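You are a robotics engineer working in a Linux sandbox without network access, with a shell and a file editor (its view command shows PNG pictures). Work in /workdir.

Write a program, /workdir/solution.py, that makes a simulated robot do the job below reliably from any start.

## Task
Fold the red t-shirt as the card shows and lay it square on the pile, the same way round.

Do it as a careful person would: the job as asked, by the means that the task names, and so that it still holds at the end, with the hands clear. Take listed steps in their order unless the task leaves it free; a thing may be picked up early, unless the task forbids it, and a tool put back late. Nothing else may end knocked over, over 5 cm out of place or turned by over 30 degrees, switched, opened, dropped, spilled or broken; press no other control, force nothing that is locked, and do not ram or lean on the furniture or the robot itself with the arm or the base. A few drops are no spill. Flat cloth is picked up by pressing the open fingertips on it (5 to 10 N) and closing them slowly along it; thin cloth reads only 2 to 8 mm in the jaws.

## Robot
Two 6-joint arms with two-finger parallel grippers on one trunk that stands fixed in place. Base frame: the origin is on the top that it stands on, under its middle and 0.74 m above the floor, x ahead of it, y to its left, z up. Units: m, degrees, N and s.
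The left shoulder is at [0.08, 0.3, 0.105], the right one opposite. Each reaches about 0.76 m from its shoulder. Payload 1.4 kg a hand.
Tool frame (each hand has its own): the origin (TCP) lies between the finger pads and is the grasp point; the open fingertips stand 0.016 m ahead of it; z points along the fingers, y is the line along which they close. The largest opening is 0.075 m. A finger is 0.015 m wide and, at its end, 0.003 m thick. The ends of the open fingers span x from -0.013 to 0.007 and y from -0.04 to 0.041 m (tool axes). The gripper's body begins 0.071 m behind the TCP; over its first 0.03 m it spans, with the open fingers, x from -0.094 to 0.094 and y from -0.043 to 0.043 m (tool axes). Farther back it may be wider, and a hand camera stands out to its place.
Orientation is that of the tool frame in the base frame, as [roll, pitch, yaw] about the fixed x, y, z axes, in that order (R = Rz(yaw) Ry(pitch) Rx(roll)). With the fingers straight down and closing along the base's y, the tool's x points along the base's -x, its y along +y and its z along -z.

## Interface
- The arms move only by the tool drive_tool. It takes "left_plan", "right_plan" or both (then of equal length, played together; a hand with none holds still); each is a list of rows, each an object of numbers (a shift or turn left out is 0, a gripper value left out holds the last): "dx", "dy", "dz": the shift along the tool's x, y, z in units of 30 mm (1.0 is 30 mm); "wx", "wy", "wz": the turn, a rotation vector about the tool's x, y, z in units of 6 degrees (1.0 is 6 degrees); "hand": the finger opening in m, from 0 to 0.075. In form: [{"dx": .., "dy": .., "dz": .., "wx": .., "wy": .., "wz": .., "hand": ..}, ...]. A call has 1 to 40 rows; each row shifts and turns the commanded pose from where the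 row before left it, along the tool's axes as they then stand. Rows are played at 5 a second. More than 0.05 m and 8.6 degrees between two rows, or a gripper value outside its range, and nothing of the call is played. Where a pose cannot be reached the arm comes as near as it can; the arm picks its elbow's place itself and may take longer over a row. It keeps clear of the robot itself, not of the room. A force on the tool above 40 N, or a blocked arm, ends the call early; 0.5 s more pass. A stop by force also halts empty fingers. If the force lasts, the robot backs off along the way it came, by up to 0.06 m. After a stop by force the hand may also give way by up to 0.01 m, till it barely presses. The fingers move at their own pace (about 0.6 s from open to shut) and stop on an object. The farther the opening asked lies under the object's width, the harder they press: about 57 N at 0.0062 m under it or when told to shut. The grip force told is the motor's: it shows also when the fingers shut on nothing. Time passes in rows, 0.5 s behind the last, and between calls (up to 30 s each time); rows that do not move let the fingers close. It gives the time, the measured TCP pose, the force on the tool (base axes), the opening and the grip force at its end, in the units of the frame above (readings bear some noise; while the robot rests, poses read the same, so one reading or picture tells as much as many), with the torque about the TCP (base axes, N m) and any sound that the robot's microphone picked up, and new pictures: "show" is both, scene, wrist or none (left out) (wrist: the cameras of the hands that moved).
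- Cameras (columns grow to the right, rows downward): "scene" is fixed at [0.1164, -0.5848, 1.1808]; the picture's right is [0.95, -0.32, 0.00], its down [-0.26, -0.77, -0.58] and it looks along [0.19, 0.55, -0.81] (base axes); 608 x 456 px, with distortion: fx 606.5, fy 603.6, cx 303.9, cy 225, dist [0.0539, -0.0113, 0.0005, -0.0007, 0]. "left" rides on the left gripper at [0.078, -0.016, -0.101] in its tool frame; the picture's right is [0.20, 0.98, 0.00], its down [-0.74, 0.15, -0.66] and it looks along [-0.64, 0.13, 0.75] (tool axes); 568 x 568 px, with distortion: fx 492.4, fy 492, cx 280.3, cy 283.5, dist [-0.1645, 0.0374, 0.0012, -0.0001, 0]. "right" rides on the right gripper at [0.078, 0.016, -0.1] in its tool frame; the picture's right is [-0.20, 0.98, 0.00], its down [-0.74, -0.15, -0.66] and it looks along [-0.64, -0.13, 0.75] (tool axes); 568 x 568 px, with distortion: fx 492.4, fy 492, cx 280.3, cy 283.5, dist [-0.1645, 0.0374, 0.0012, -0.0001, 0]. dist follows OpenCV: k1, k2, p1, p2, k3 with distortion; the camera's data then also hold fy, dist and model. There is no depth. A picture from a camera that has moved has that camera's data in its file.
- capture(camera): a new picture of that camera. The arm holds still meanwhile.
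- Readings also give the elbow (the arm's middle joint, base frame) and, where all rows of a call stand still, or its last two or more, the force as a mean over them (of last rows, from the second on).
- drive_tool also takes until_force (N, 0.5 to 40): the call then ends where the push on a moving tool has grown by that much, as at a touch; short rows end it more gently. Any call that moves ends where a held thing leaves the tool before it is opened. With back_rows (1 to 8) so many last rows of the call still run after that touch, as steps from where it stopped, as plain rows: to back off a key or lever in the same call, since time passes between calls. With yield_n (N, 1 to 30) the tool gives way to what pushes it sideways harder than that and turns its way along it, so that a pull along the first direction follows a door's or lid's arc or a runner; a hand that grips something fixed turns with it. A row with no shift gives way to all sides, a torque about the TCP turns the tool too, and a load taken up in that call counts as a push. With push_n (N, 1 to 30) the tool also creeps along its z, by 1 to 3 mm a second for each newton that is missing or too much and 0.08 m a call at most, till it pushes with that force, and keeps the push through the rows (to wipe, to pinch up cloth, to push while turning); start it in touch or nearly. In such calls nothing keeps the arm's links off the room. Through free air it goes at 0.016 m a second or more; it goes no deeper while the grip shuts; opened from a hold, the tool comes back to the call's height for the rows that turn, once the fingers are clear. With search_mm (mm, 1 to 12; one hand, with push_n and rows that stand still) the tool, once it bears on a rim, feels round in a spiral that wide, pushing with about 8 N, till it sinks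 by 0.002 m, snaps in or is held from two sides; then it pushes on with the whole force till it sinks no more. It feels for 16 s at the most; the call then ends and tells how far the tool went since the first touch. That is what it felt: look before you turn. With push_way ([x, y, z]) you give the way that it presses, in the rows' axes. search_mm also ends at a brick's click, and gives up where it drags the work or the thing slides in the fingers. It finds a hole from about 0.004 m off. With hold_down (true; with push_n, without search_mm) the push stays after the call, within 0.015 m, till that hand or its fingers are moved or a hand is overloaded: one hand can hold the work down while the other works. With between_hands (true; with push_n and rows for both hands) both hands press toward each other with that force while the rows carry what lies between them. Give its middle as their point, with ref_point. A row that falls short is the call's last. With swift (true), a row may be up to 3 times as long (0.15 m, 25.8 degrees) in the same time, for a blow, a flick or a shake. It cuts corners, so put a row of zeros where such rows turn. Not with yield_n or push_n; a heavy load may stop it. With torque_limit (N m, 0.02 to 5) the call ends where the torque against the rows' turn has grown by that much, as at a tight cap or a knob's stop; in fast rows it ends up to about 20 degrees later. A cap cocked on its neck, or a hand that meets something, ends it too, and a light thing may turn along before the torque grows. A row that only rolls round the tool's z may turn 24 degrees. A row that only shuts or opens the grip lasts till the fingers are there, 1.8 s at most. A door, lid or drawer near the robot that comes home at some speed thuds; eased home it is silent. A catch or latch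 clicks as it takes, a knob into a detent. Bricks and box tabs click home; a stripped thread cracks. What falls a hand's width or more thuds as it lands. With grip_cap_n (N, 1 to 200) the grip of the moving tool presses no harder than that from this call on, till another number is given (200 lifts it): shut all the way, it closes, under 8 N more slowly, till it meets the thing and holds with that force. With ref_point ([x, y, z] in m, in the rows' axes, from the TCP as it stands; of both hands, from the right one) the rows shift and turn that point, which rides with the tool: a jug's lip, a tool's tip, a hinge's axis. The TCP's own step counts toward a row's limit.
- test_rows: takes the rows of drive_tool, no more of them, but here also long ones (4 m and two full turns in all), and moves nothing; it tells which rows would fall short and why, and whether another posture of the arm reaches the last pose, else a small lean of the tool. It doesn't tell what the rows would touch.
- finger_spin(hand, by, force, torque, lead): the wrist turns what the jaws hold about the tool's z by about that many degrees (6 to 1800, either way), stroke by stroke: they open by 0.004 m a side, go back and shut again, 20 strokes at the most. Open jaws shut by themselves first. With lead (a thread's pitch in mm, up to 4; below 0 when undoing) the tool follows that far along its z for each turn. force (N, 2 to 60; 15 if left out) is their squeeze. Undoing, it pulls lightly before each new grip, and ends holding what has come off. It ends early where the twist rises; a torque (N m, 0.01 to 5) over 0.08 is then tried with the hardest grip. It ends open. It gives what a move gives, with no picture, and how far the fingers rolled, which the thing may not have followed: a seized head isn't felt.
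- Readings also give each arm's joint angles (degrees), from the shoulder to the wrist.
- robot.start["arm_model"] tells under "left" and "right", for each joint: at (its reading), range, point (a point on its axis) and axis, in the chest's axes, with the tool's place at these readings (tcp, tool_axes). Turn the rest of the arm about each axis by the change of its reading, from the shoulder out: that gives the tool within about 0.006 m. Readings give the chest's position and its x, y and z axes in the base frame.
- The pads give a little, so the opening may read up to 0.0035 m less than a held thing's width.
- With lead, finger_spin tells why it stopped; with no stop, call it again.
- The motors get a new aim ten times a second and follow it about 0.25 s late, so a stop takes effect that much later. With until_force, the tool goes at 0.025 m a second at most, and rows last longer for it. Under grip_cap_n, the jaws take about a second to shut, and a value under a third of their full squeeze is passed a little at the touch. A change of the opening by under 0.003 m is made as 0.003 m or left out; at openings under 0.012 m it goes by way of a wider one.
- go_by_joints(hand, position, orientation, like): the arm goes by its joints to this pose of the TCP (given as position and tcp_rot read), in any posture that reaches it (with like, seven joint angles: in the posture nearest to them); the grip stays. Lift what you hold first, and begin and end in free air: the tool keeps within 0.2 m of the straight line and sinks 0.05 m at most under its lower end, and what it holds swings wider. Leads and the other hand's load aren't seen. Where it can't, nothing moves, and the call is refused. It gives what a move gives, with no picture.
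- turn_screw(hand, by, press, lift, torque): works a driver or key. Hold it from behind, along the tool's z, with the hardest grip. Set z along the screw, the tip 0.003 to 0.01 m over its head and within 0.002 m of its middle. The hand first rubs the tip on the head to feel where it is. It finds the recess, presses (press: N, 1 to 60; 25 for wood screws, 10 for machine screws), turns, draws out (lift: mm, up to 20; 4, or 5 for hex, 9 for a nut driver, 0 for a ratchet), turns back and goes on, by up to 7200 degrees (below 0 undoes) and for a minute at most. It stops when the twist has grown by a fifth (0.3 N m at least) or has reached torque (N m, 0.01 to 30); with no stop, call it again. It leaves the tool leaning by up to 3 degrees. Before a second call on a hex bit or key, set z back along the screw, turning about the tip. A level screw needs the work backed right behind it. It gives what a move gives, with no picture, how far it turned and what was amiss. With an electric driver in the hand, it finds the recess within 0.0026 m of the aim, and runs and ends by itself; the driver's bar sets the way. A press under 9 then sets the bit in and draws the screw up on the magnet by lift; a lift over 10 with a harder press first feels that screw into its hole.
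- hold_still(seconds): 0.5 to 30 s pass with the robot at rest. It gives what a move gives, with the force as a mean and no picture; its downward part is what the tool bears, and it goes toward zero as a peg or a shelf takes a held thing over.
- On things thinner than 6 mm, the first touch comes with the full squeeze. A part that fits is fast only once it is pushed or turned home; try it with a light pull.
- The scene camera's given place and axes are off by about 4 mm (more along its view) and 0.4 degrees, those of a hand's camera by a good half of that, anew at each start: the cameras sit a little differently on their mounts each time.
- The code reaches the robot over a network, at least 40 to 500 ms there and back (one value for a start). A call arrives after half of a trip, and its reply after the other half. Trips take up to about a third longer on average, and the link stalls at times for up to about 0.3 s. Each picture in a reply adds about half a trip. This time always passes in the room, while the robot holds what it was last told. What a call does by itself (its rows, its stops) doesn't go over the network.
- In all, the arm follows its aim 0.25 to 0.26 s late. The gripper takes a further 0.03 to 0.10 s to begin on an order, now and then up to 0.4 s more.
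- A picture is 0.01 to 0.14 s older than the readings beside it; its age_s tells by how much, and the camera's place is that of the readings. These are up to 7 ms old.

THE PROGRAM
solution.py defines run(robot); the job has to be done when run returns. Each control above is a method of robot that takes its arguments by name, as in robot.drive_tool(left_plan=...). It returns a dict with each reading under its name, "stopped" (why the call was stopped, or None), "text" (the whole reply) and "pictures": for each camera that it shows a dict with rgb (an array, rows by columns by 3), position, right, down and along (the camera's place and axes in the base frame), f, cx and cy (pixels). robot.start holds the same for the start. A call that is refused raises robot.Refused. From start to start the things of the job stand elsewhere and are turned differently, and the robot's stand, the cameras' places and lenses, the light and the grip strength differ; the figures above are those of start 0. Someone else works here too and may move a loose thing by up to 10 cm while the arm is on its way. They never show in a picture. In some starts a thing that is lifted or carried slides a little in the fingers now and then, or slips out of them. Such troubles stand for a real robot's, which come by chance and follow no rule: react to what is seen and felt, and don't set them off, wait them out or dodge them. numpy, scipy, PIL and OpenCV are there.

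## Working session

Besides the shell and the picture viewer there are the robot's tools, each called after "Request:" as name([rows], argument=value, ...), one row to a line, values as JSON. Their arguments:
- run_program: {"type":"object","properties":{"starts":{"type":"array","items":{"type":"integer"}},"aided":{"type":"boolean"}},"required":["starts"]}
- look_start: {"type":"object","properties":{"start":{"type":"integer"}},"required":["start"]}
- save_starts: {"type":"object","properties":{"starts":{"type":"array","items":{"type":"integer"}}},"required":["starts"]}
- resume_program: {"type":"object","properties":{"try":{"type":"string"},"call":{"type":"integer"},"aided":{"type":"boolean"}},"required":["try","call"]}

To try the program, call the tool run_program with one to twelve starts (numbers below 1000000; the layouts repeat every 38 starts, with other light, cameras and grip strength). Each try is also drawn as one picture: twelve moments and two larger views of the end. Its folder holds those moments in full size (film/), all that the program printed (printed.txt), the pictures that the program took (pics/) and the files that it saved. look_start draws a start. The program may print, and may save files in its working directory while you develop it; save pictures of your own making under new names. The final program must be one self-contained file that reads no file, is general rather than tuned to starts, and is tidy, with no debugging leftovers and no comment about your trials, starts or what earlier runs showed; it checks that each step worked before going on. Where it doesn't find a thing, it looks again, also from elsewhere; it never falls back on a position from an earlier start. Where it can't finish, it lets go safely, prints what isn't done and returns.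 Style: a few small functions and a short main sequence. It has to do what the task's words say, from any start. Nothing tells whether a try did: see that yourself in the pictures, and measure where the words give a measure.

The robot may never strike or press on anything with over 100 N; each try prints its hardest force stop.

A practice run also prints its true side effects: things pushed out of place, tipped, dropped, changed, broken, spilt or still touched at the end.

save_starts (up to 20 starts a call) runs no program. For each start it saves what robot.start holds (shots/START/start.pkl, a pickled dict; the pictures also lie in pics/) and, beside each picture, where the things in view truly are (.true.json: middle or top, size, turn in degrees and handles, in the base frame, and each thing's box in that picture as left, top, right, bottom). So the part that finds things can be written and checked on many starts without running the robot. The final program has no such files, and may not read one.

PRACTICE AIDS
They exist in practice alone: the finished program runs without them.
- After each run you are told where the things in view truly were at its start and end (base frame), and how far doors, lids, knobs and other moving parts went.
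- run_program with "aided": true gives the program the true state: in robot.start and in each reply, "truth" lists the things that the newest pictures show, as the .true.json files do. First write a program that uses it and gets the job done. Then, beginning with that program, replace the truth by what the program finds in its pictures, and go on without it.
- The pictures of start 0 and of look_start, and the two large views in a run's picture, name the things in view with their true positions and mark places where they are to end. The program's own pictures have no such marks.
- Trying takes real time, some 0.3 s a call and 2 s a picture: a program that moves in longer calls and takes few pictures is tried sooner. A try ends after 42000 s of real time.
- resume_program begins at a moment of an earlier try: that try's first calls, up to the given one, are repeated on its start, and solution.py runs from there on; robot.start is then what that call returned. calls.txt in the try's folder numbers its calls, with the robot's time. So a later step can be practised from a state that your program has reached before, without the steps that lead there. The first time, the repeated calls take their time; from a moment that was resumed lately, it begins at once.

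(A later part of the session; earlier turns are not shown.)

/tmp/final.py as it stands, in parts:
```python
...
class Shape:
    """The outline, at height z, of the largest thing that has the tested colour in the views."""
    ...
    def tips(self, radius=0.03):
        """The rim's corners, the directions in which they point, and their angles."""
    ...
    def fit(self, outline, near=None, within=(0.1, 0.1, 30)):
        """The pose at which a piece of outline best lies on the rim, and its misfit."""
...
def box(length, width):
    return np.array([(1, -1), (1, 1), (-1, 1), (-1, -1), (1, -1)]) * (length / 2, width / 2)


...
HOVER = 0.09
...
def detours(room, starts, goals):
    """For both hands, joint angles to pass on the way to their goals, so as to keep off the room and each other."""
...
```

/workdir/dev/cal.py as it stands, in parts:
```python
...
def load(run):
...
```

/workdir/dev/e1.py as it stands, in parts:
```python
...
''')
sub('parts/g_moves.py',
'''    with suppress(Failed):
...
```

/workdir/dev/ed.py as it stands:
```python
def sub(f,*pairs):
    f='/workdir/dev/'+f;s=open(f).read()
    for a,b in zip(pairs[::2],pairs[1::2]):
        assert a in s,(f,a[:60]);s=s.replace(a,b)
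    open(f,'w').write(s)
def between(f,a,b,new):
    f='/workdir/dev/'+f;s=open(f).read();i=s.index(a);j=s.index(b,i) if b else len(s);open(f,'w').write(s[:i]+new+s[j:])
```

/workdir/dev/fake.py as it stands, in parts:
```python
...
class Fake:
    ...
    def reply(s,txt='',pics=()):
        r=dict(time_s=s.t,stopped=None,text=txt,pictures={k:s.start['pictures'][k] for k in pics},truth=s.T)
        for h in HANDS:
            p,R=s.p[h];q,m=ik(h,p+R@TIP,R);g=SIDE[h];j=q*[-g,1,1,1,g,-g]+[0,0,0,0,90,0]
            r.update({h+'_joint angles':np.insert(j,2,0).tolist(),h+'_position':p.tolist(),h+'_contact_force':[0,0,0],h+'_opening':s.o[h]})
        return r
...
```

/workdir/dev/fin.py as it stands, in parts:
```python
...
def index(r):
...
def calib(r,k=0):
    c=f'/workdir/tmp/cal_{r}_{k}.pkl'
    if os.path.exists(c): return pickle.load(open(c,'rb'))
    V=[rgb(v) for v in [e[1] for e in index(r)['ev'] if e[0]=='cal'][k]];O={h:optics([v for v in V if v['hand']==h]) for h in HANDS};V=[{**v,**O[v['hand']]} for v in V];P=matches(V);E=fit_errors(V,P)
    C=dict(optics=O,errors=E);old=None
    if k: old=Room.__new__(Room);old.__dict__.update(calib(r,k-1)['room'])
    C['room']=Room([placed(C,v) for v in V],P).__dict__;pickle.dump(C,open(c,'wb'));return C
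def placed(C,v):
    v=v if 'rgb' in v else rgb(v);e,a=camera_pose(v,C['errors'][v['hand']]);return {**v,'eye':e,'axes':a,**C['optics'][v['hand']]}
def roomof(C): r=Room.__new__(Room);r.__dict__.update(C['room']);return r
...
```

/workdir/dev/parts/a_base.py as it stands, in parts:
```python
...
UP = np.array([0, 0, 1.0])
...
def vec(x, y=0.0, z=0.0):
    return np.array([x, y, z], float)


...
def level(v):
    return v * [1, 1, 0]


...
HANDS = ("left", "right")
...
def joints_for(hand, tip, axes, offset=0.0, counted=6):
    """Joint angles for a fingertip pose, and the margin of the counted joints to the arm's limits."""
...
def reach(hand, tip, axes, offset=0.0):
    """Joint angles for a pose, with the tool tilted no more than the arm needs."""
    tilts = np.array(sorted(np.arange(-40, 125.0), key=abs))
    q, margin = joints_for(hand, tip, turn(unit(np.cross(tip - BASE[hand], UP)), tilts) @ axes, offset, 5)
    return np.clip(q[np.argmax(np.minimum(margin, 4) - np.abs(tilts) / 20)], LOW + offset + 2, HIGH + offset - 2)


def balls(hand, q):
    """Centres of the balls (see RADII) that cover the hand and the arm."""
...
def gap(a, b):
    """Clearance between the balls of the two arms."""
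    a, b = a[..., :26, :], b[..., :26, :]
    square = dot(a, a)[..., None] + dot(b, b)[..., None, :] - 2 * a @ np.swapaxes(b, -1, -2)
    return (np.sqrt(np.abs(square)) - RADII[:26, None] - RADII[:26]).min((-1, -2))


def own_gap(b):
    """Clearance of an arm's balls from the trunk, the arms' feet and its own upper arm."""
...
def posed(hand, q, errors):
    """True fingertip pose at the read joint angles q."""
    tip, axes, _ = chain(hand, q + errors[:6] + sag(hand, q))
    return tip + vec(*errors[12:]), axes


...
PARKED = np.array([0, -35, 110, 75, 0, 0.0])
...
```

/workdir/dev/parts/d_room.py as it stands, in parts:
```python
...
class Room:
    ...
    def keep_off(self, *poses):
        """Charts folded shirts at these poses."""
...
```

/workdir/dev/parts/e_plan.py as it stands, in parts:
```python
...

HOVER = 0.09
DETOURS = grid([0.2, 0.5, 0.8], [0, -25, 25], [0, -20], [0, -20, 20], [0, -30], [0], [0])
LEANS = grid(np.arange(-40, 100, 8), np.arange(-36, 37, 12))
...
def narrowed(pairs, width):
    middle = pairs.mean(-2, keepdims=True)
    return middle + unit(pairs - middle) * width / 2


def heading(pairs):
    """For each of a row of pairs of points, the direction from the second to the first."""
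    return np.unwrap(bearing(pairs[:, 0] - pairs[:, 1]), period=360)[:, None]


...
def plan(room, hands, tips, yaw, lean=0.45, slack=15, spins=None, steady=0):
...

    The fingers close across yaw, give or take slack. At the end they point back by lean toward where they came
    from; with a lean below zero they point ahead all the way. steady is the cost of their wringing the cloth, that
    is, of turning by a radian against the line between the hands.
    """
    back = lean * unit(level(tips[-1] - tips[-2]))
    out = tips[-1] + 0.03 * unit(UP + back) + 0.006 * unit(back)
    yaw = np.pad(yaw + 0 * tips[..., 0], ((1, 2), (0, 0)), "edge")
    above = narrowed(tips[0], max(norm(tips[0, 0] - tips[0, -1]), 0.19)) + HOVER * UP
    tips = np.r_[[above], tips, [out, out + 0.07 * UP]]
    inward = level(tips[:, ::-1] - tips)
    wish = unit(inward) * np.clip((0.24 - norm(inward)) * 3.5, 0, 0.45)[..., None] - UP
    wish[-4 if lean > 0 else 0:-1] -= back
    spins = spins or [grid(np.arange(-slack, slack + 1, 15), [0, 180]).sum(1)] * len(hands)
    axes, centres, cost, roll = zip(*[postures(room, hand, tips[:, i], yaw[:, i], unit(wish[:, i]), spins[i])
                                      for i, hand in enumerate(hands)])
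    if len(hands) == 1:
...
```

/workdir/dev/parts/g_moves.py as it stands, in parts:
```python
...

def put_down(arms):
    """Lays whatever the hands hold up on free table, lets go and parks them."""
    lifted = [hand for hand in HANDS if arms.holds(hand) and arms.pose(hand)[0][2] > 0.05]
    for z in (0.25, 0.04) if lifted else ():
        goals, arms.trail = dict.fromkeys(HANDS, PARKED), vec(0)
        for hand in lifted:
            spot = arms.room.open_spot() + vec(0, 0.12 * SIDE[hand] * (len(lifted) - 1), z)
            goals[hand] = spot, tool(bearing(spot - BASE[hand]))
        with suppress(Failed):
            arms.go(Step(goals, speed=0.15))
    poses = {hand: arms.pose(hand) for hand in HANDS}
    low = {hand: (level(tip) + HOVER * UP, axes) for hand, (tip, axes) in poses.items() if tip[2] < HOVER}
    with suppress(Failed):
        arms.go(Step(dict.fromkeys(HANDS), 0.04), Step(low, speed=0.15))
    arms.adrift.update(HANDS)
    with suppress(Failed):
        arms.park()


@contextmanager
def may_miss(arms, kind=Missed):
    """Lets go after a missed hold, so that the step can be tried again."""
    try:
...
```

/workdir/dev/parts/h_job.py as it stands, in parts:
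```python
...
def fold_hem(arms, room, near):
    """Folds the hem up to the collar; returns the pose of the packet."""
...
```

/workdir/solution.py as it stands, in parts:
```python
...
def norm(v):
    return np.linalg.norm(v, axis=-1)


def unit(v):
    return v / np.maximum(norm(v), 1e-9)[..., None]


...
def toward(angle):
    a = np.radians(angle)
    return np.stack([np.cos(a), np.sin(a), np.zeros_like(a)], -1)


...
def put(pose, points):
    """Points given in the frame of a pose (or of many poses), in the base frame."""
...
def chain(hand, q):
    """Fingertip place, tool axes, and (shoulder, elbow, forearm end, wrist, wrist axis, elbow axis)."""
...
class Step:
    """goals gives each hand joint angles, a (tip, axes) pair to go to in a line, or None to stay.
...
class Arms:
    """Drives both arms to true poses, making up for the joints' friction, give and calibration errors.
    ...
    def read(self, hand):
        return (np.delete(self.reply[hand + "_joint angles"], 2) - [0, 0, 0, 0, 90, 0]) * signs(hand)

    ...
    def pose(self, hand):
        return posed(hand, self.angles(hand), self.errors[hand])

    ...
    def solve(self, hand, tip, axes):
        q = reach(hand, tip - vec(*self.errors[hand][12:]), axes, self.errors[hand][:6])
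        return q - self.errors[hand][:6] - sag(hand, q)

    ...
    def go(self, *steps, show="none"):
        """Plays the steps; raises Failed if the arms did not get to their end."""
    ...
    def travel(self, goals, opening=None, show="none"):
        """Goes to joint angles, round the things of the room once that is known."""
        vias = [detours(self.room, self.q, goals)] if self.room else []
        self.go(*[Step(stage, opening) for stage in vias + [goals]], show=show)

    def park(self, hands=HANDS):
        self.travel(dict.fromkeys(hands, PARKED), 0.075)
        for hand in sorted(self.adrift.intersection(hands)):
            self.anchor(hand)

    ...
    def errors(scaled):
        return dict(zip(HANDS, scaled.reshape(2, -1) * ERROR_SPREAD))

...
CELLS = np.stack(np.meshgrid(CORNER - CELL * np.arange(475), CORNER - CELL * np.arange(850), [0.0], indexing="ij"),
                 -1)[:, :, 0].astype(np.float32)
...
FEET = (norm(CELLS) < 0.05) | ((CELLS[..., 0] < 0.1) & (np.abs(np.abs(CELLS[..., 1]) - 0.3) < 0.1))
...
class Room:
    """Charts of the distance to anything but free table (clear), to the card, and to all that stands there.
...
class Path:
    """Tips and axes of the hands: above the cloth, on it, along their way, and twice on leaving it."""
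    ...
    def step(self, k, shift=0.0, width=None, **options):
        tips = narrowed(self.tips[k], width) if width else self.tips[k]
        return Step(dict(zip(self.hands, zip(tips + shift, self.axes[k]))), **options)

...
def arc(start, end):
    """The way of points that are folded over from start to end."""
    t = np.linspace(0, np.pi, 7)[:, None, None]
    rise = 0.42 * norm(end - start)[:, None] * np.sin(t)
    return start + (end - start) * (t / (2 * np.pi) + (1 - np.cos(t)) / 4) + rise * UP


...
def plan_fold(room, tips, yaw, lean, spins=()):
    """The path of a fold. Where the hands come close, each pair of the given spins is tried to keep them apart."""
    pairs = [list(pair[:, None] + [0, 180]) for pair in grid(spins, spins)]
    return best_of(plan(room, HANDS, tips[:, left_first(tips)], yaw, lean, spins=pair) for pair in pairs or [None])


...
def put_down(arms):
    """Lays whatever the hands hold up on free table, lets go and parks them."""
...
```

View /workdir/tmp/t.png

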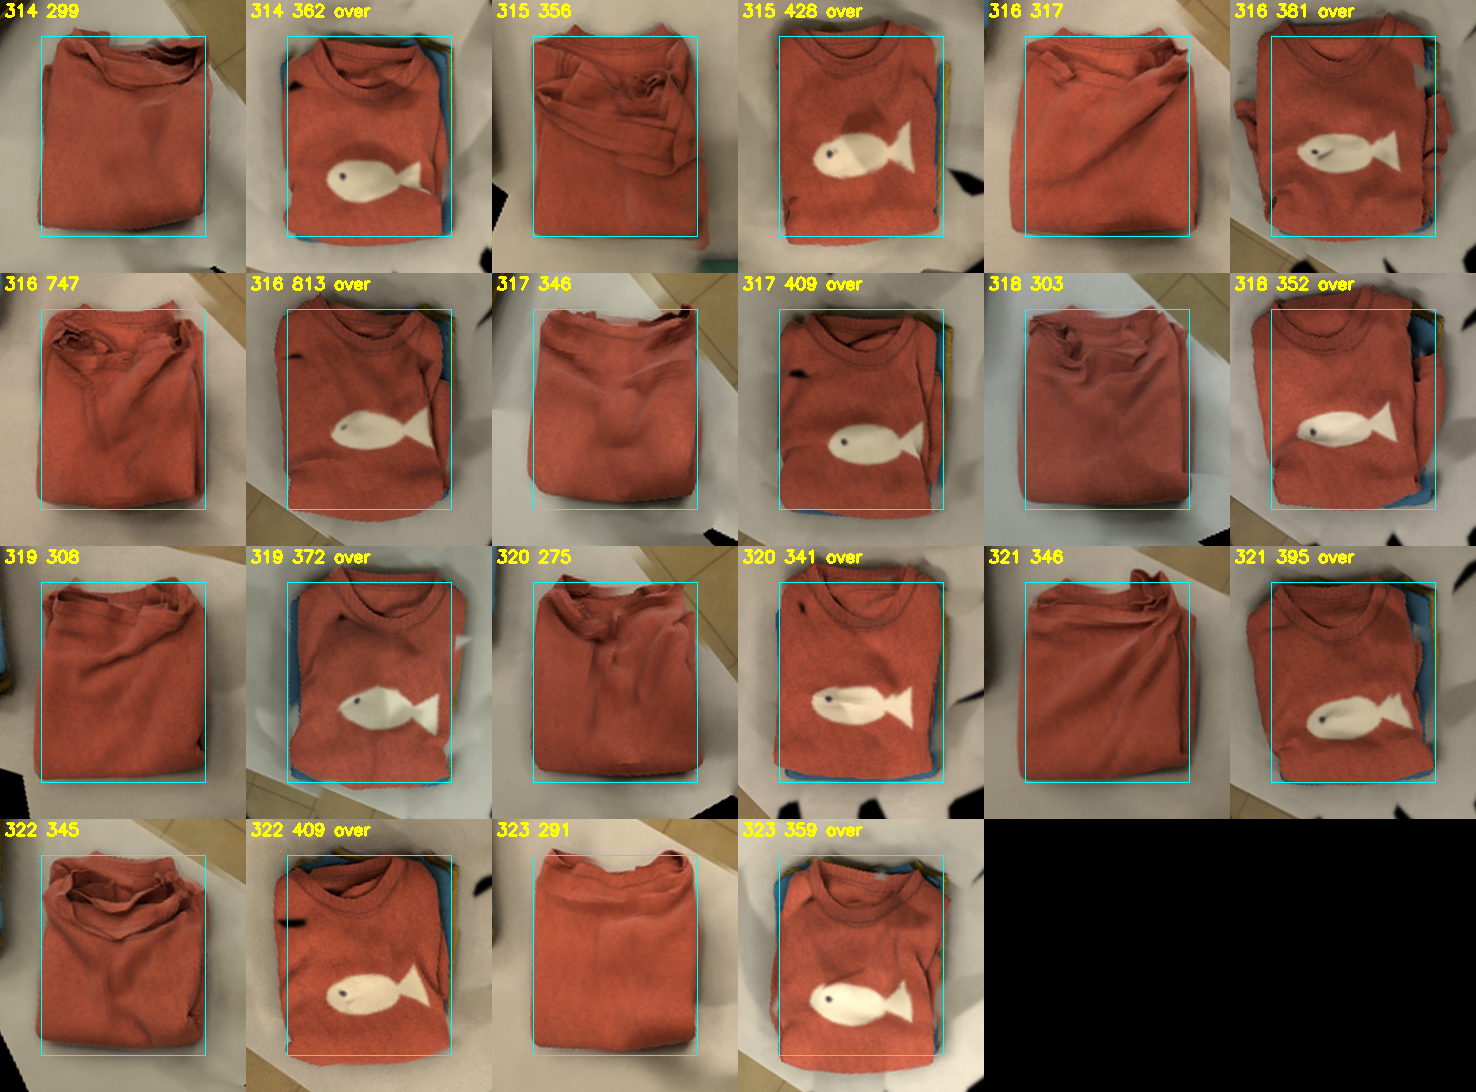

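View /workdir/tmp/t2.png

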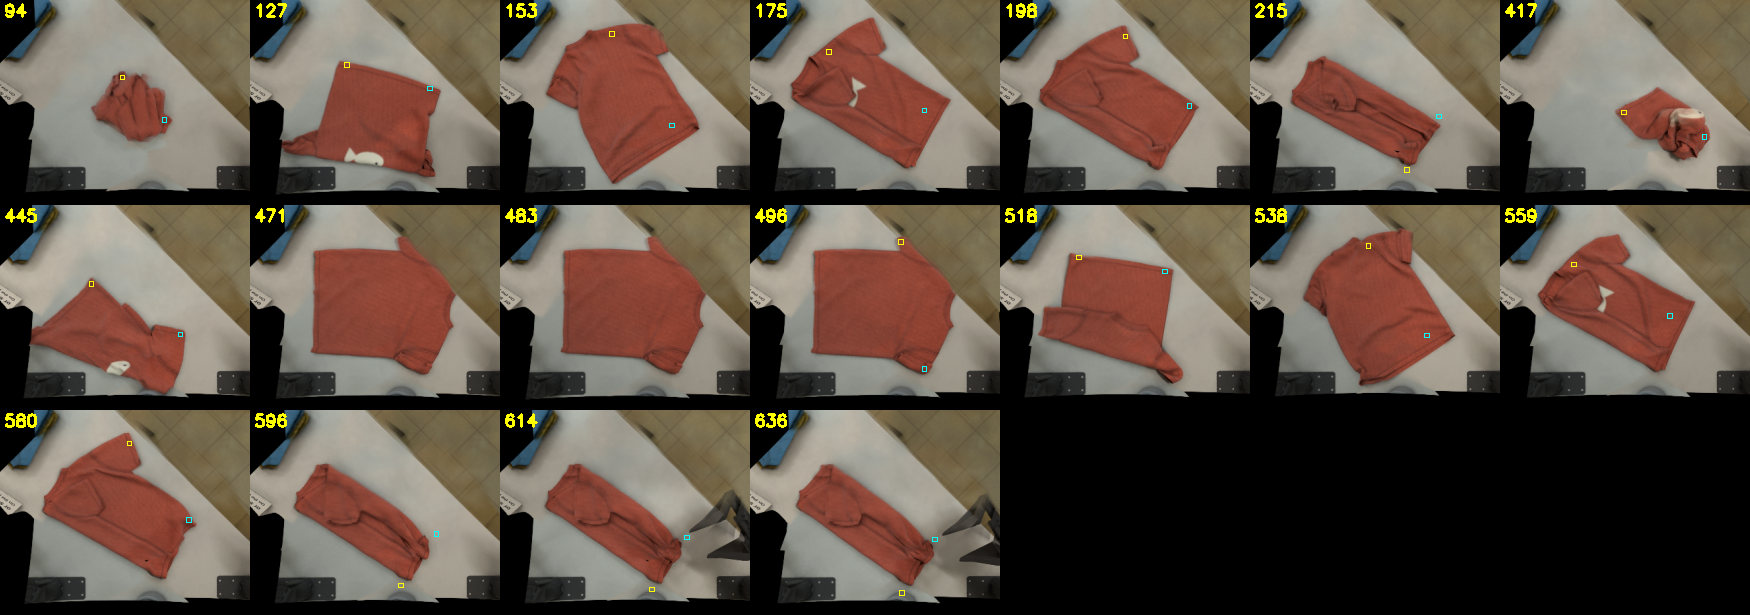

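```bash
cd /workdir/dev; export OMP_NUM_THREADS=1 OPENBLAS_NUM_THREADS=1; sed -n 528,590p ../runs/053_start318/calls.txt | awk '{printf "%s:%.1f%s ",$1,$2-p,($4=="drive_tool"?"":"J");p=$2}'; echo; cat > u8.py <<'EOF'
from fin import *
np.set_printoptions(suppress=True,linewidth=200)
r='053_start318';C=calib(r);ev=index(r)['ev'];room=roomof(C)
for k,V in ev:
    if V[0]['n']>=596 and k!='survey' or V[0]['n'] in range(220,230):
        print(k,[(v['n'],v['hand'],v['q'].round().tolist(),(posed(v['hand'],v['q'],C['errors'][v['hand']])[0]*1e3).round().tolist(),round(1e3*own_gap(balls(v['hand'],v['q'])))) for v in V])
class Stop(Exception): pass
def pinch(arms,shirt,path,*a): raise Stop(path)
room.keep_off(vec(.6,.42,143));out={}
for k,V in ev:
    if k=='survey' and V[0]['n'] in (215,596,614,636):
        sh=Shape([placed(C,v) for v in V],is_red,.006,.1);survey=lambda *a:sh
        near=sh.fit(np.array(box(.44,.176))-[.22,0],vec(.4,.27,58),(.08,.08,20))[0]
        try: fold_hem(None,room,near)
        except Stop as e:
            p=e.args[0];print(V[0]['n'],near.round(2),p.cost.round(),(p.tips[1]*1e3).round().tolist());out[V[0]['n']]=(p.tips,p.axes)
            for j in (0,1):
                Q=[joints_for(h,p.tips[j,i],p.axes[j,i])[0] for i,h in enumerate(HANDS)];B=[balls(h,q) for h,q in zip(HANDS,Q)];print('  ',j,[q.round() for q in Q],'gap',round(gap(*B)*1e3),[round(own_gap(b)*1e3) for b in B])
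            Q=[reach(h,level(p.tips[1,i])+HOVER*UP,p.axes[1,i]) for i,h in enumerate(HANDS)];B=[balls(h,q) for h,q in zip(HANDS,Q)];print('   up',[q.round() for q in Q],'gap',round(gap(*B)*1e3),[round(own_gap(b)*1e3) for b in B],detours(room,dict(zip(HANDS,Q)),dict.fromkeys(HANDS,PARKED))['right'].round())
        except Exception as e: print(V[0]['n'],repr(e))
pickle.dump(dict(C=C,paths=out),open('/workdir/tmp/stuck.pkl','wb'))
EOF
python3 u8.py
```

```text
528:1347.7 529:3.5 530:3.1 531:2.4 532:2.7 533:3.0 534:2.3 535:3.0 536:2.9 537:2.0 538:1.9 539:2.7 540:3.0 541:1.9 542:2.0 543:2.7 544:4.9 545:2.4 546:1.5 547:1.2 548:1.6 549:1.1 550:1.2 551:2.1 552:1.2 553:1.1 554:4.7 555:2.0 556:2.0 557:2.7 558:1.1J 559:2.7 560:2.0 561:2.0 562:2.9 563:1.1J 564:4.9 565:2.0 566:1.6 567:1.2 568:1.3 569:1.2 570:1.4 571:1.1 572:2.1 573:1.6 574:1.0 575:4.8 576:1.9 577:1.9 578:2.8 579:1.1J 580:2.5 581:1.9 582:2.1 583:2.8 584:1.2J 585:4.8 586:2.2 587:1.7 588:1.2 589:1.6 590:1.1 
grip [(223, 'left', [-79.0, -4.0, 115.0, 54.0, -25.0, 84.0], [87.0, -15.0, 86.0], 14), (223, 'right', [18.0, 17.0, 104.0, 80.0, 30.0, 41.0], [249.0, -114.0, 89.0], 110)]
grip [(604, 'left', [-75.0, 3.0, 108.0, 69.0, -37.0, 97.0], [70.0, 2.0, 87.0], 23), (604, 'right', [18.0, 8.0, 116.0, 74.0, 33.0, 67.0], [226.0, -105.0, 88.0], 123)]
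grip [(624, 'left', [-77.0, 3.0, 108.0, 68.0, -37.0, 96.0], [58.0, -0.0, 88.0], 17), (624, 'right', [19.0, 6.0, 119.0, 74.0, 32.0, 67.0], [217.0, -107.0, 86.0], 115)]
grip [(646, 'left', [-80.0, 4.0, 108.0, 68.0, -37.0, 95.0], [48.0, -0.0, 85.0], 9), (646, 'right', [24.0, 13.0, 110.0, 80.0, 29.0, 53.0], [210.0, -101.0, 89.0], 123)]
one [(691, 'left', [-79.0, 11.0, 95.0, 73.0, -14.0, 87.0], [127.0, -16.0, 90.0], 31)]
one [(696, 'left', [-79.0, 11.0, 95.0, 73.0, -14.0, 87.0], [127.0, -16.0, 90.0], 31)]
215 AttributeError("'NoneType' object has no attribute 'tour'")
596 AttributeError("'NoneType' object has no attribute 'tour'")
614 AttributeError("'NoneType' object has no attribute 'tour'")
636 AttributeError("'NoneType' object has no attribute 'tour'")
```

```bash
cd /workdir/dev; export OMP_NUM_THREADS=1 OPENBLAS_NUM_THREADS=1; sed -i 's/^room.keep_off/import ld;ld.pinch=pinch;room.keep_off/; s/;survey=lambda/;ld.survey=lambda/' u8.py; python3 u8.py | tail -n +7
```

```text
215 [ 0.38  0.31 59.  ] [2. 9. 0. 0. 0. 0. 5. 8. 7. 1.] [[128.0, -37.0, 0.0], [211.0, -91.0, 0.0]]
   0 [array([-77.,  -4., 115.,  56., -26.,  89.]), array([ 18.,  15., 106.,  77.,  32.,  41.])] gap 93 [28, 113]
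   1 [array([-79.,  20., 106.,  55., -12.,  90.]), array([ 28.,  25., 115.,  61.,  29.,  51.])] gap 18 [34, 109]
   up [array([-79.,  16.,  90.,  74., -12.,  90.]), array([ 28.,  16., 105.,  80.,  29.,  51.])] gap 18 [38, 128] [ 14.  -9. 107.  78.  14.  25.]
596 Failed('the sides are not folded in straight')
614 [ 0.39  0.28 55.52] [10. 29.  1.  0.  0.  1.  4.  6.  6.  1.] [[102.0, -28.0, 0.0], [176.0, -80.0, 0.0]]
   0 [array([-75.,   4., 108.,  70., -37., 102.]), array([ 18.,   4., 120.,  71.,  34.,  68.])] gap 38 [23, 118]
   1 [array([-83.,  17., 109.,  55., -13.,  94.]), array([ 28.,   4., 142.,  38.,  36.,  83.])] gap 12 [14, 78]
   up [array([-83.,  13.,  93.,  74., -13.,  94.]), array([ 28.,  -7., 130.,  62.,  36.,  83.])] gap 12 [14, 100] [  6. -29. 114.  72.   7.  17.]
636 [ 0.38  0.27 54.72] [21. 51.  1.  0.  0.  0.  6.  8.  8.  1.] [[96.0, -30.0, 0.0], [162.0, -71.0, 0.0]]
   0 [array([-78.,   4., 107.,  70., -37., 100.]), array([ 24.,  11., 111.,  77.,  31.,  56.])] gap 32 [16, 128]
   1 [array([-82.,  18., 108.,  55., -15.,  95.]), array([ 32.,  17., 130.,  49.,  37.,  64.])] gap 4 [14, 87]
   up [array([-82.,  14.,  93.,  75., -15.,  95.]), array([ 32.,   6., 120.,  71.,  37.,  64.])] gap 4 [14, 114] [  6. -27. 112.  74.   7.  13.]
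```

```bash
cd /workdir/dev; cp ../solution.py old1/solution_053.py; python3 - <<'EOF'
import pickle,numpy as np
D=pickle.load(open('/workdir/tmp/stuck.pkl','rb'));t,a=D['paths'][636]
open('x_data.py','w').write('\n\n_TIPS=np.array(%s)\n_AXES=np.array(%s)\n_ERR={h:np.array(e) for h,e in %s.items()}\n'%(t.tolist(),a.tolist(),{h:e.tolist() for h,e in D['C']['errors'].items()})+'''
class _Spy:
    def __init__(s,r): s.r,s.start,s.Refused,s.on=r,r.start,r.Refused,False
    def drive_tool(s,**k):
        try: o=s.r.drive_tool(**k)
        except s.r.Refused as e: print('   refused',e);raise
        m=re.findall(r"(?:left|right) hand out of reach[^\\n]*",o['text'])
        if s.on: print('  ',len(k.get('left_plan') or k['right_plan']),[np.round(o[h+'_position'],3).tolist() for h in HANDS],o['stopped'] or '',[x[:230] for x in m][:2] or '')
        return o
    def go_by_joints(s,**k):
        try: o=s.r.go_by_joints(**k)
        except s.r.Refused as e: print('   J refused',k['hand'],str(e)[:200]);raise
        if s.on: print('   J',k['hand'],[np.round(o[h+'_position'],3).tolist() for h in HANDS],o['stopped'])
        return o
def _setup(robot):
    arms=Arms(_Spy(robot));arms.errors=_ERR;arms.park();room=arms.room=Room.__new__(Room)
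    room.free=~FEET&(CELLS[...,0]-CELLS[...,1]<.48);room.fixed=np.zeros(FEET.shape);room.fixed[0,0]=.1;room.from_card=np.ones(FEET.shape);room.keep_off(vec(.6,.42,143))
    return arms,Path(HANDS,_TIPS,_AXES,None,np.zeros(10))
def _down(arms,path):
    arms.travel({hand: arms.solve(hand, *goal) for hand, goal in path.step(0).goals.items()}, .036)
    with suppress(Failed):
        arms.go(path.step(1, 0.03 * UP, speed=0.2), path.step(1, 0.014 * UP, rows=1), path.step(1, 0.002 * UP, rows=3), path.step(1, rows=2, press=6))
        arms.go(Step(dict.fromkeys(path.hands), 0), path.step(1, 0.02 * UP, rows=2))
def _state(arms,tag): print(tag,[arms.read(h).round().tolist() for h in HANDS],'gap',round(1e3*gap(*[balls(h,arms.read(h)) for h in HANDS])))
''')
EOF
cat parts/*.py x_data.py > ../solution.py; cat >> ../solution.py <<'EOF'
def run(robot):
    arms,path=_setup(robot);arms.robot.on=True
    _down(arms,path);_state(arms,'pinched')
    put_down(arms);_state(arms,'put down')
EOF
```

```text
(no output)
```

Request:
resume_program(try="053_start318", call=1)

```text
start 318: the program ran to its end; ended at 26 s after 15 calls; force stops 0; side effects: none; picture: runs/055_start318/film.png
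truly, at the start (base frame, m): red t-shirt middle [0.273, 0.052, 0.028], its own corners (two of the hem, then the upper outer ends) [[0.28, -0.013, 0.002], [0.351, 0.045, 0.002], [0.365, 0.084, 0.001], [0.213, -0.019, 0.001]], the middle of its top edge [0.256, 0.153, 0.002], 21% lying open; folded blue t-shirt middle [0.502, 0.303, 0.031], turned 53.0 degrees; folded yellow t-shirt middle [0.493, 0.314, 0.01], turned 51.0 degrees; folding card middle [0.352, 0.616, 0.133], turned 56.0 degrees
truly, at the end (base frame, m): red t-shirt middle [0.273, 0.052, 0.028], its own corners (two of the hem, then the upper outer ends) [[0.28, -0.013, 0.002], [0.351, 0.045, 0.002], [0.365, 0.084, 0.001], [0.213, -0.019, 0.001]], the middle of its top edge [0.256, 0.153, 0.002], 21% lying open; folded blue t-shirt middle [0.502, 0.303, 0.031], turned 53.0 degrees; folded yellow t-shirt middle [0.493, 0.314, 0.01], turned 51.0 degrees; folding card middle [0.352, 0.616, 0.133], turned 56.0 degrees
   12 [[0.054, 0.002, 0.098], [0.214, -0.111, 0.102]]  
   9 [[0.098, -0.03, 0.037], [0.164, -0.084, 0.023]]  ["left hand out of reach, approached as far as the arm can: row 4 (row 4: the arm would meet the robot's body; short by 0.016 m and 1.0 degrees)"]
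   5 [[0.098, -0.03, 0.037], [0.164, -0.084, 0.02]]  ["left hand out of reach, approached as far as the arm can: row 1 (row 1: the arm would meet the robot's body; short by 0.012 m and 3.0 degrees)"]
   4 [[0.098, -0.03, 0.037], [0.164, -0.084, 0.02]]  ["left hand out of reach, approached as far as the arm can: row 1 (row 1: the arm would meet the robot's body; short by 0.011 m and 3.0 degrees)"]
   3 [[0.098, -0.03, 0.037], [0.164, -0.083, 0.019]]  ["left hand out of reach, approached as far as the arm can: row 1 (row 1: the arm would meet the robot's body; short by 0.011 m and 3.0 degrees)"]
   2 [[0.098, -0.03, 0.037], [0.165, -0.084, 0.019]]  ["left hand out of reach, approached as far as the arm can: row 1 (row 1: the arm would meet the robot's body; short by 0.014 m and 2.0 degrees)"]
   1 [[0.098, -0.03, 0.037], [0.165, -0.084, 0.018]]  ["left hand out of reach, approached as far as the arm can: row 1 (row 1: the arm would meet the robot's body; short by 0.018 m and 1.0 degrees)"]
   3 [[0.098, -0.032, 0.037], [0.166, -0.084, 0.017]]  ["left hand out of reach, approached as far as the arm can: row 1 (row 1: the arm would meet the robot's body; short by 0.02 m and 1.0 degrees)"]
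   2 [[0.098, -0.032, 0.036], [0.165, -0.085, 0.019]]  ["left hand out of reach, approached as far as the arm can: row 1 (row 1: the arm would meet the robot's body; short by 0.017 m and 2.0 degrees)"]
   1 [[0.096, -0.031, 0.036], [0.164, -0.083, 0.031]]  
pinched [[-84.0, 16.0, 105.0, 59.0, -14.0, 91.0], [32.0, 16.0, 127.0, 57.0, 35.0, 62.0]] gap 8
   4 [[0.098, -0.031, 0.1], [0.164, -0.085, 0.102]]  
   12 [[0.231, 0.3, 0.212], [0.232, -0.301, 0.212]]  
   J left [[0.23, 0.303, 0.211], [0.232, -0.301, 0.212]] None
   J right [[0.23, 0.303, 0.211], [0.231, -0.301, 0.214]] None
put down [[0.0, -36.0, 111.0, 75.0, 1.0, -1.0], [-0.0, -36.0, 110.0, 75.0, -0.0, 0.0]] gap 487
```

```bash
cd /workdir/dev; cat >> x_data.py <<'EOF'
def _real(arms):
    import pickle
    D=pickle.load(open('/workdir/tmp/stuck.pkl','rb'));arms.room.__dict__.update(D['C']['room']);arms.room.keep_off(vec(.6,.42,143))
    return {k:Path(HANDS,t,a,None,np.zeros(10)) for k,(t,a) in D['paths'].items()}
EOF
sed -i 's/\[x\[:230\] for x in m\]\[:2\]/[x[:5]+x[57:150] for x in m][:2]/' x_data.py
cat parts/*.py x_data.py > ../solution.py; cat >> ../solution.py <<'EOF'
def run(robot):
    arms,path=_setup(robot);P=_real(arms)
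    for k in (636,614):
        arms.robot.on=False;_down(arms,P[k]);_state(arms,'pinched');arms.robot.on=True
        put_down(arms);_state(arms,'put down')
EOF
```

```text
(no output)
```

Request:
resume_program(try="053_start318", call=1)

```text
start 318: the program ran to its end; ended at 48 s after 29 calls; force stops 0; side effects: none; picture: runs/056_start318/film.png
truly, at the start (base frame, m): red t-shirt middle [0.273, 0.052, 0.028], its own corners (two of the hem, then the upper outer ends) [[0.28, -0.013, 0.002], [0.351, 0.045, 0.002], [0.365, 0.084, 0.001], [0.213, -0.019, 0.001]], the middle of its top edge [0.256, 0.153, 0.002], 21% lying open; folded blue t-shirt middle [0.502, 0.303, 0.031], turned 53.0 degrees; folded yellow t-shirt middle [0.493, 0.314, 0.01], turned 51.0 degrees; folding card middle [0.352, 0.616, 0.133], turned 56.0 degrees
truly, at the end (base frame, m): red t-shirt middle [0.273, 0.052, 0.028], its own corners (two of the hem, then the upper outer ends) [[0.28, -0.013, 0.002], [0.351, 0.045, 0.002], [0.365, 0.084, 0.001], [0.213, -0.019, 0.001]], the middle of its top edge [0.256, 0.153, 0.002], 21% lying open; folded blue t-shirt middle [0.502, 0.303, 0.031], turned 53.0 degrees; folded yellow t-shirt middle [0.493, 0.314, 0.01], turned 51.0 degrees; folding card middle [0.352, 0.616, 0.133], turned 56.0 degrees
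pinched [[-84.0, 16.0, 105.0, 59.0, -14.0, 92.0], [32.0, 15.0, 128.0, 57.0, 35.0, 62.0]] gap 7
   4 [[0.099, -0.032, 0.1], [0.164, -0.085, 0.102]]  
   12 [[0.23, 0.3, 0.211], [0.232, -0.303, 0.213]]  
   J left [[0.23, 0.303, 0.212], [0.232, -0.303, 0.213]] None
   J right [[0.23, 0.303, 0.212], [0.231, -0.303, 0.214]] None
put down [[-0.0, -36.0, 111.0, 75.0, 1.0, -1.0], [-0.0, -36.0, 110.0, 75.0, -0.0, -0.0]] gap 487
pinched [[-84.0, 15.0, 106.0, 58.0, -12.0, 90.0], [29.0, 2.0, 139.0, 46.0, 34.0, 82.0]] gap 4
   4 [[0.101, -0.033, 0.098], [0.177, -0.09, 0.103]]  
   12 [[0.14, -0.012, 0.113], [0.192, -0.102, 0.11]]  ['left  row 1 (row 1: the arm would meet the other arm; short by 0.005 m and 2.0 degrees)']
   11 [[0.23, 0.302, 0.215], [0.232, -0.302, 0.214]]  
   J left [[0.229, 0.301, 0.213], [0.232, -0.302, 0.214]] None
   J right [[0.229, 0.301, 0.213], [0.231, -0.302, 0.214]] None
put down [[0.0, -36.0, 110.0, 75.0, 0.0, -0.0], [-1.0, -36.0, 110.0, 75.0, 0.0, -1.0]] gap 486
```

```bash
cd /workdir/dev; cat > e4.py <<'EOF'
from ed import *
sub('parts/g_moves.py',
'''def put_down(arms):
    """Lays whatever the hands hold up on free table, lets go and parks them."""
''','''def draw_back(arms, height, width):
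    """Opens the hands, and raises and parts them until they are at least so high and so far apart."""
    tips, axes = zip(*map(arms.pose, HANDS))
    raised = np.maximum(tips, [-np.inf, -np.inf, height])
    parted = narrowed(raised, max(norm(raised[0] - raised[1]), width))
    arms.go(Step(dict.fromkeys(HANDS), 0.04),
            *[Step(dict(zip(HANDS, zip(goals, axes))), speed=0.15) for goals in (raised, parted)])


def put_down(arms):
    """Lays whatever the hands hold up on free table, lets go and parks them, from farther apart if they are blocked."""
''',
'''    poses = {hand: arms.pose(hand) for hand in HANDS}
    low = {hand: (level(tip) + HOVER * UP, axes) for hand, (tip, axes) in poses.items() if tip[2] < HOVER}
    with suppress(Failed):
        arms.go(Step(dict.fromkeys(HANDS), 0.04), Step(low, speed=0.15))
    arms.adrift.update(HANDS)
    with suppress(Failed):
        arms.park()
''','''    arms.adrift.update(HANDS)
    for more in (0, 0.05, 0.1):
        with suppress(Failed):
            draw_back(arms, HOVER + more, APART + more)
        with suppress(Failed):
            arms.park()
            break
''')
sub('parts/e_plan.py','HOVER = 0.09\n','# How high and how far apart the hands are before they go down to the cloth.\nHOVER, APART = 0.09, 0.19\n','tips[0, -1]), 0.19))','tips[0, -1]), APART))')
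EOF
PYTHONPATH=. python3 e4.py
cat >> x_data.py <<'EOF'
def _old(arms):
    poses = {hand: arms.pose(hand) for hand in HANDS}
    low = {hand: (level(tip) + HOVER * UP, axes) for hand, (tip, axes) in poses.items() if tip[2] < HOVER}
    with suppress(Failed):
        arms.go(Step(dict.fromkeys(HANDS), 0.04), Step(low, speed=0.15))
    arms.adrift.update(HANDS)
    with suppress(Failed):
        arms.park()
def _tight(room,seed):
    g=np.random.default_rng(seed);p=vec(.135,-.055,55)+g.uniform(-1,1,3)*[.012,.012,8];w=g.uniform(.036,.046)
    e=put(p,[(g.uniform(-.01,.01),w),(g.uniform(-.01,.01),-w)]);t=arc(e+.012*toward(p[2]),e+.4*toward(p[2])+.02*UP);t[0]=e
    return plan_fold(room,t,p[2]+90,.45,range(-40,41,20))
def _parked(arms): return [bool(np.abs(arms.read(h)-PARKED).max()<4) for h in HANDS]
EOF
cat parts/*.py x_data.py > ../solution.py; cat >> ../solution.py <<'EOF'
def run(robot):
    arms,path=_setup(robot);P=_real(arms)
    for k in range(10):
        p=_tight(arms.room,k);_down(arms,p);_old(arms);a=_parked(arms);b=''
        if not all(a): _state(arms,'stuck');_old(arms);a+=_parked(arms);put_down(arms);b=_parked(arms)
        _down(arms,p);t=arms.reply['time_s'];put_down(arms);print(k,'cost',round(p.cost.max()),'old',a,b,'new',_parked(arms),round(arms.reply['time_s']-t))
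EOF
```

```text
(no output)
```

Request:
resume_program(try="053_start318", call=1)

```text
start 318: the program crashed; ended at 109 s after 55 calls; force stops 0; side effects: none; picture: runs/057_start318/film.png
truly, at the start (base frame, m): red t-shirt middle [0.273, 0.052, 0.028], its own corners (two of the hem, then the upper outer ends) [[0.28, -0.013, 0.002], [0.351, 0.045, 0.002], [0.365, 0.084, 0.001], [0.213, -0.019, 0.001]], the middle of its top edge [0.256, 0.153, 0.002], 21% lying open; folded blue t-shirt middle [0.502, 0.303, 0.031], turned 53.0 degrees; folded yellow t-shirt middle [0.493, 0.314, 0.01], turned 51.0 degrees; folding card middle [0.352, 0.616, 0.133], turned 56.0 degrees
truly, at the end (base frame, m): red t-shirt middle [0.273, 0.052, 0.028], its own corners (two of the hem, then the upper outer ends) [[0.28, -0.013, 0.002], [0.351, 0.045, 0.002], [0.365, 0.084, 0.001], [0.213, -0.019, 0.001]], the middle of its top edge [0.256, 0.153, 0.002], 21% lying open
0 cost 41 old [True, True]  new [True, True] 8
1 cost 34 old [True, True]  new [True, True] 9
Traceback (most recent call last):
  File "solution.py", line 2002, in run
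    _down(arms,p);t=arms.reply['time_s'];put_down(arms);print(k,'cost',round(p.cost.max()),'old',a,b,'new',_parked(arms),round(arms.reply['time_s']-t))
    ~~~~~^^^^^^^^
  File "solution.py", line 1975, in _down
    arms.travel({hand: arms.solve(hand, *goal) for hand, goal in path.step(0).goals.items()}, .036)
    ~~~~~~~~~~~^^^^^^^^^^^^^^^^^^^^^^^^^^^^^^^^^^^^^^^^^^^^^^^^^^^^^^^^^^^^^^^^^^^^^^^^^^^^^^^^^^^^
  File "solution.py", line 345, in travel
    self.go(*[Step(stage, opening) for stage in vias + [goals]], show=show)
    ~~~~~~~^^^^^^^^^^^^^^^^^^^^^^^^^^^^^^^^^^^^^^^^^^^^^^^^^^^^^^^^^^^^^^^^
  File "solution.py", line 328, in go
    aims = aims[self.play(aims[:40], show):]
                ~~~~~~~~~^^^^^^^^^^^^^^^^^
  File "solution.py", line 315, in play
    self.give_up(self.reply["stopped"])
    ~~~~~~~~~~~~^^^^^^^^^^^^^^^^^^^^^^^
  File "solution.py", line 304, in give_up
    raise Failed(trouble)
<run_path>.Failed: stopped in row 12 (left hand): the arm was blocked (arm near the robot's body); the commanded pose is now the measured one
```

```bash
cd /workdir/dev; cat > e5.py <<'EOF'
from ed import *
sub('parts/g_moves.py',
'''    parted = narrowed(raised, max(norm(raised[0] - raised[1]), width))
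''','','for goals in (raised, parted)])','for goals in (raised, parted(raised, width))])')
sub('parts/e_plan.py','''    above = narrowed(tips[0], max(norm(tips[0, 0] - tips[0, -1]), APART)) + HOVER * UP
    tips = np.r_[[above], tips,''','''    tips = np.r_[[parted(tips[0], APART) + HOVER * UP], tips,''',
'''def heading(pairs):''','''def parted(tips, width):
    """The fingertips' places moved at least a width apart, and clear of the trunk."""
    wide = narrowed(tips, max(norm(tips[0] - tips[-1]), width))
    return wide + unit(level(wide)) * np.maximum(0.12 - norm(level(wide)), 0)[:, None]


def heading(pairs):''')
EOF
PYTHONPATH=. python3 e5.py
cat parts/*.py x_data.py > ../solution.py; cat >> ../solution.py <<'EOF'
def _try(arms,p):
    try: _down(arms,p)
    except Failed as e: print('approach',str(e)[:90])
def run(robot):
    arms,path=_setup(robot);P=_real(arms)
    for k in range(2,12):
        p=_tight(arms.room,k);_try(arms,p);_old(arms);a=_parked(arms);b=''
        if not all(a): _state(arms,'stuck');_old(arms);a+=_parked(arms);put_down(arms);b=_parked(arms)
        _try(arms,p);t=arms.reply['time_s'];put_down(arms);print(k,'cost',round(p.cost.max()),'old',a,b,'new',_parked(arms),round(arms.reply['time_s']-t))
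EOF
```

```text
(no output)
```

Request:
resume_program(try="053_start318", call=1)

```text
start 318: the program ran to its end; ended at 393 s after 185 calls; force stops 0; side effects: none; picture: runs/058_start318/film.png
truly, at the start (base frame, m): red t-shirt middle [0.273, 0.052, 0.028], its own corners (two of the hem, then the upper outer ends) [[0.28, -0.013, 0.002], [0.351, 0.045, 0.002], [0.365, 0.084, 0.001], [0.213, -0.019, 0.001]], the middle of its top edge [0.256, 0.153, 0.002], 21% lying open; folded blue t-shirt middle [0.502, 0.303, 0.031], turned 53.0 degrees; folded yellow t-shirt middle [0.493, 0.314, 0.01], turned 51.0 degrees; folding card middle [0.352, 0.616, 0.133], turned 56.0 degrees
truly, at the end (base frame, m): red t-shirt middle [0.26, 0.036, 0.023], its own corners (two of the hem, then the upper outer ends) [[0.28, -0.024, 0.002], [0.344, 0.038, 0.019], [0.349, 0.092, 0.001], [0.21, -0.035, 0.001]], the middle of its top edge [0.252, 0.15, 0.002], 21% lying open; folded blue t-shirt middle [0.502, 0.303, 0.031], turned 53.0 degrees; folded yellow t-shirt middle [0.493, 0.314, 0.01], turned 51.0 degrees; folding card middle [0.352, 0.616, 0.133], turned 56.0 degrees
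2 cost 58 old [True, True]  new [True, True] 9
3 cost 67 old [True, True]  new [True, True] 9
4 cost 35 old [True, True]  new [True, True] 8
5 cost 48 old [True, True]  new [True, True] 9
6 cost 26 old [True, True]  new [True, True] 8
7 cost 61 old [True, True]  new [True, True] 8
8 cost 47 old [True, True]  new [True, True] 7
9 cost 34 old [True, True]  new [True, True] 8
10 cost 24 old [True, True]  new [True, True] 8
11 cost 60 old [True, True]  new [True, True] 9
```

```bash
cd /workdir/dev; export OMP_NUM_THREADS=1; cat > u9.py <<'EOF'
from fin import *
np.set_printoptions(suppress=True,linewidth=200)
C=calib('053_start318');room=roomof(C);room.keep_off(vec(.6,.42,143));L=np.array([-79,11,95,73,-14,87.]);BL=balls('left',L);g=np.random.default_rng(0);out=[]
while len(out)<40:
    R=np.array([28,0,122,68,34,66.])+g.uniform(-1,1,6)*[6,10,10,12,8,25];BR=balls('right',R);t=chain('right',R)[0]
    if not(0<gap(BL,BR)<.006 and .08<t[2]<.11 and norm(t[:2]-[.18,-.09])<.03): continue
    Q=dict(left=L,right=R);v=detours(room,Q,dict.fromkeys(HANDS,PARKED))
    old=[gap(*[balls(h,Q[h]+(v[h]-Q[h])*s) for h in HANDS]) for s in np.linspace(0,1,21)]
    T,A=zip(*[chain(h,Q[h])[:2] for h in HANDS]);T=np.array(T);P=parted(T,.19)
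    new=[gap(*[balls(h,reach(h,T[i]+(P[i]-T[i])*s,A[i])) for i,h in enumerate(HANDS)]) for s in np.linspace(0,1,9)]
    Q={h:reach(h,P[i],A[i]) for i,h in enumerate(HANDS)};v=detours(room,Q,dict.fromkeys(HANDS,PARKED))
    then=[gap(*[balls(h,Q[h]+(v[h]-Q[h])*s) for h in HANDS]) for s in np.linspace(0,1,21)]
    out.append(np.r_[1e3*np.array([old[0],min(old),min(new),new[-1],min(then)]),R])
out=np.array(out);out=out[out[:,1].argsort()];print(out[:6].round());print('dip old',(out[:,1]<out[:,0]-1).sum(),'dip new',(out[:,2]<out[:,0]-1).sum(),'least afterwards',out[:,4].min().round())
open('x_R.py','w').write('_R=np.array(%s)\n'%out[:3,5:].round(1).tolist())
EOF
python3 u9.py; cat parts/*.py x_data.py x_R.py > ../solution.py; cat >> ../solution.py <<'EOF'
def run(robot):
    arms,path=_setup(robot);P=_real(arms);L=np.array([-79,11,95,73,-14,87.])
    for R in _R:
        T,A=zip(*[posed(h,q,arms.errors[h]) for h,q in zip(HANDS,(L,R))]);T=np.array(T)
        with suppress(Failed):
            arms.travel({h:arms.solve(h,t,a) for h,t,a in zip(HANDS,parted(T,.19),A)},.04);arms.go(Step(dict(zip(HANDS,zip(T,A))),speed=.1))
        _state(arms,'set');_old(arms);a=_parked(arms)
        if not all(a): _old(arms);a+=_parked(arms)
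        put_down(arms);print('old',a,'new',_parked(arms))
EOF
```

```text
[[  4. -16.   4.  45.  37.  32.  -0. 119.  69.  32.  82.]
 [  2. -13.   0.  53.  51.  33.   4. 116.  79.  31.  82.]
 [  1. -12.   1.  47.  44.  27.  -0. 118.  78.  29.  80.]
 [  5. -11.   3.  46.  42.  33.  -2. 119.  76.  28.  91.]
 [  4. -11.   4.  55.  52.  26.   1. 118.  80.  33.  82.]
 [  1. -11.   1.  60.  60.  29.  -2. 121.  79.  35.  90.]]
dip old 24 dip new 3 least afterwards 31.0
```

Request:
resume_program(try="053_start318", call=1)

```text
start 318: the program ran to its end; ended at 63 s after 37 calls; force stops 0; side effects: none; picture: runs/059_start318/film.png
truly, at the start (base frame, m): red t-shirt middle [0.273, 0.052, 0.028], its own corners (two of the hem, then the upper outer ends) [[0.28, -0.013, 0.002], [0.351, 0.045, 0.002], [0.365, 0.084, 0.001], [0.213, -0.019, 0.001]], the middle of its top edge [0.256, 0.153, 0.002], 21% lying open; folded blue t-shirt middle [0.502, 0.303, 0.031], turned 53.0 degrees; folded yellow t-shirt middle [0.493, 0.314, 0.01], turned 51.0 degrees; folding card middle [0.352, 0.616, 0.133], turned 56.0 degrees
truly, at the end (base frame, m): red t-shirt middle [0.273, 0.052, 0.028], its own corners (two of the hem, then the upper outer ends) [[0.28, -0.013, 0.002], [0.351, 0.045, 0.002], [0.365, 0.084, 0.001], [0.213, -0.019, 0.001]], the middle of its top edge [0.256, 0.153, 0.002], 21% lying open; folded blue t-shirt middle [0.502, 0.303, 0.031], turned 53.0 degrees; folded yellow t-shirt middle [0.493, 0.314, 0.01], turned 51.0 degrees; folding card middle [0.352, 0.616, 0.133], turned 56.0 degrees
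set [[-79.0, 11.0, 96.0, 72.0, -14.0, 88.0], [31.0, 0.0, 120.0, 69.0, 32.0, 81.0]] gap 0
   refused row 1 steps farther than a row can; nothing moved
old [False, False, False, False] new [True, True]
set [[-79.0, 11.0, 95.0, 73.0, -14.0, 87.0], [33.0, 4.0, 117.0, 79.0, 32.0, 82.0]] gap 1
old [True, True] new [True, True]
set [[-79.0, 11.0, 96.0, 73.0, -14.0, 88.0], [27.0, -0.0, 118.0, 78.0, 29.0, 80.0]] gap -3
old [False, False, True, True] new [True, True]
```

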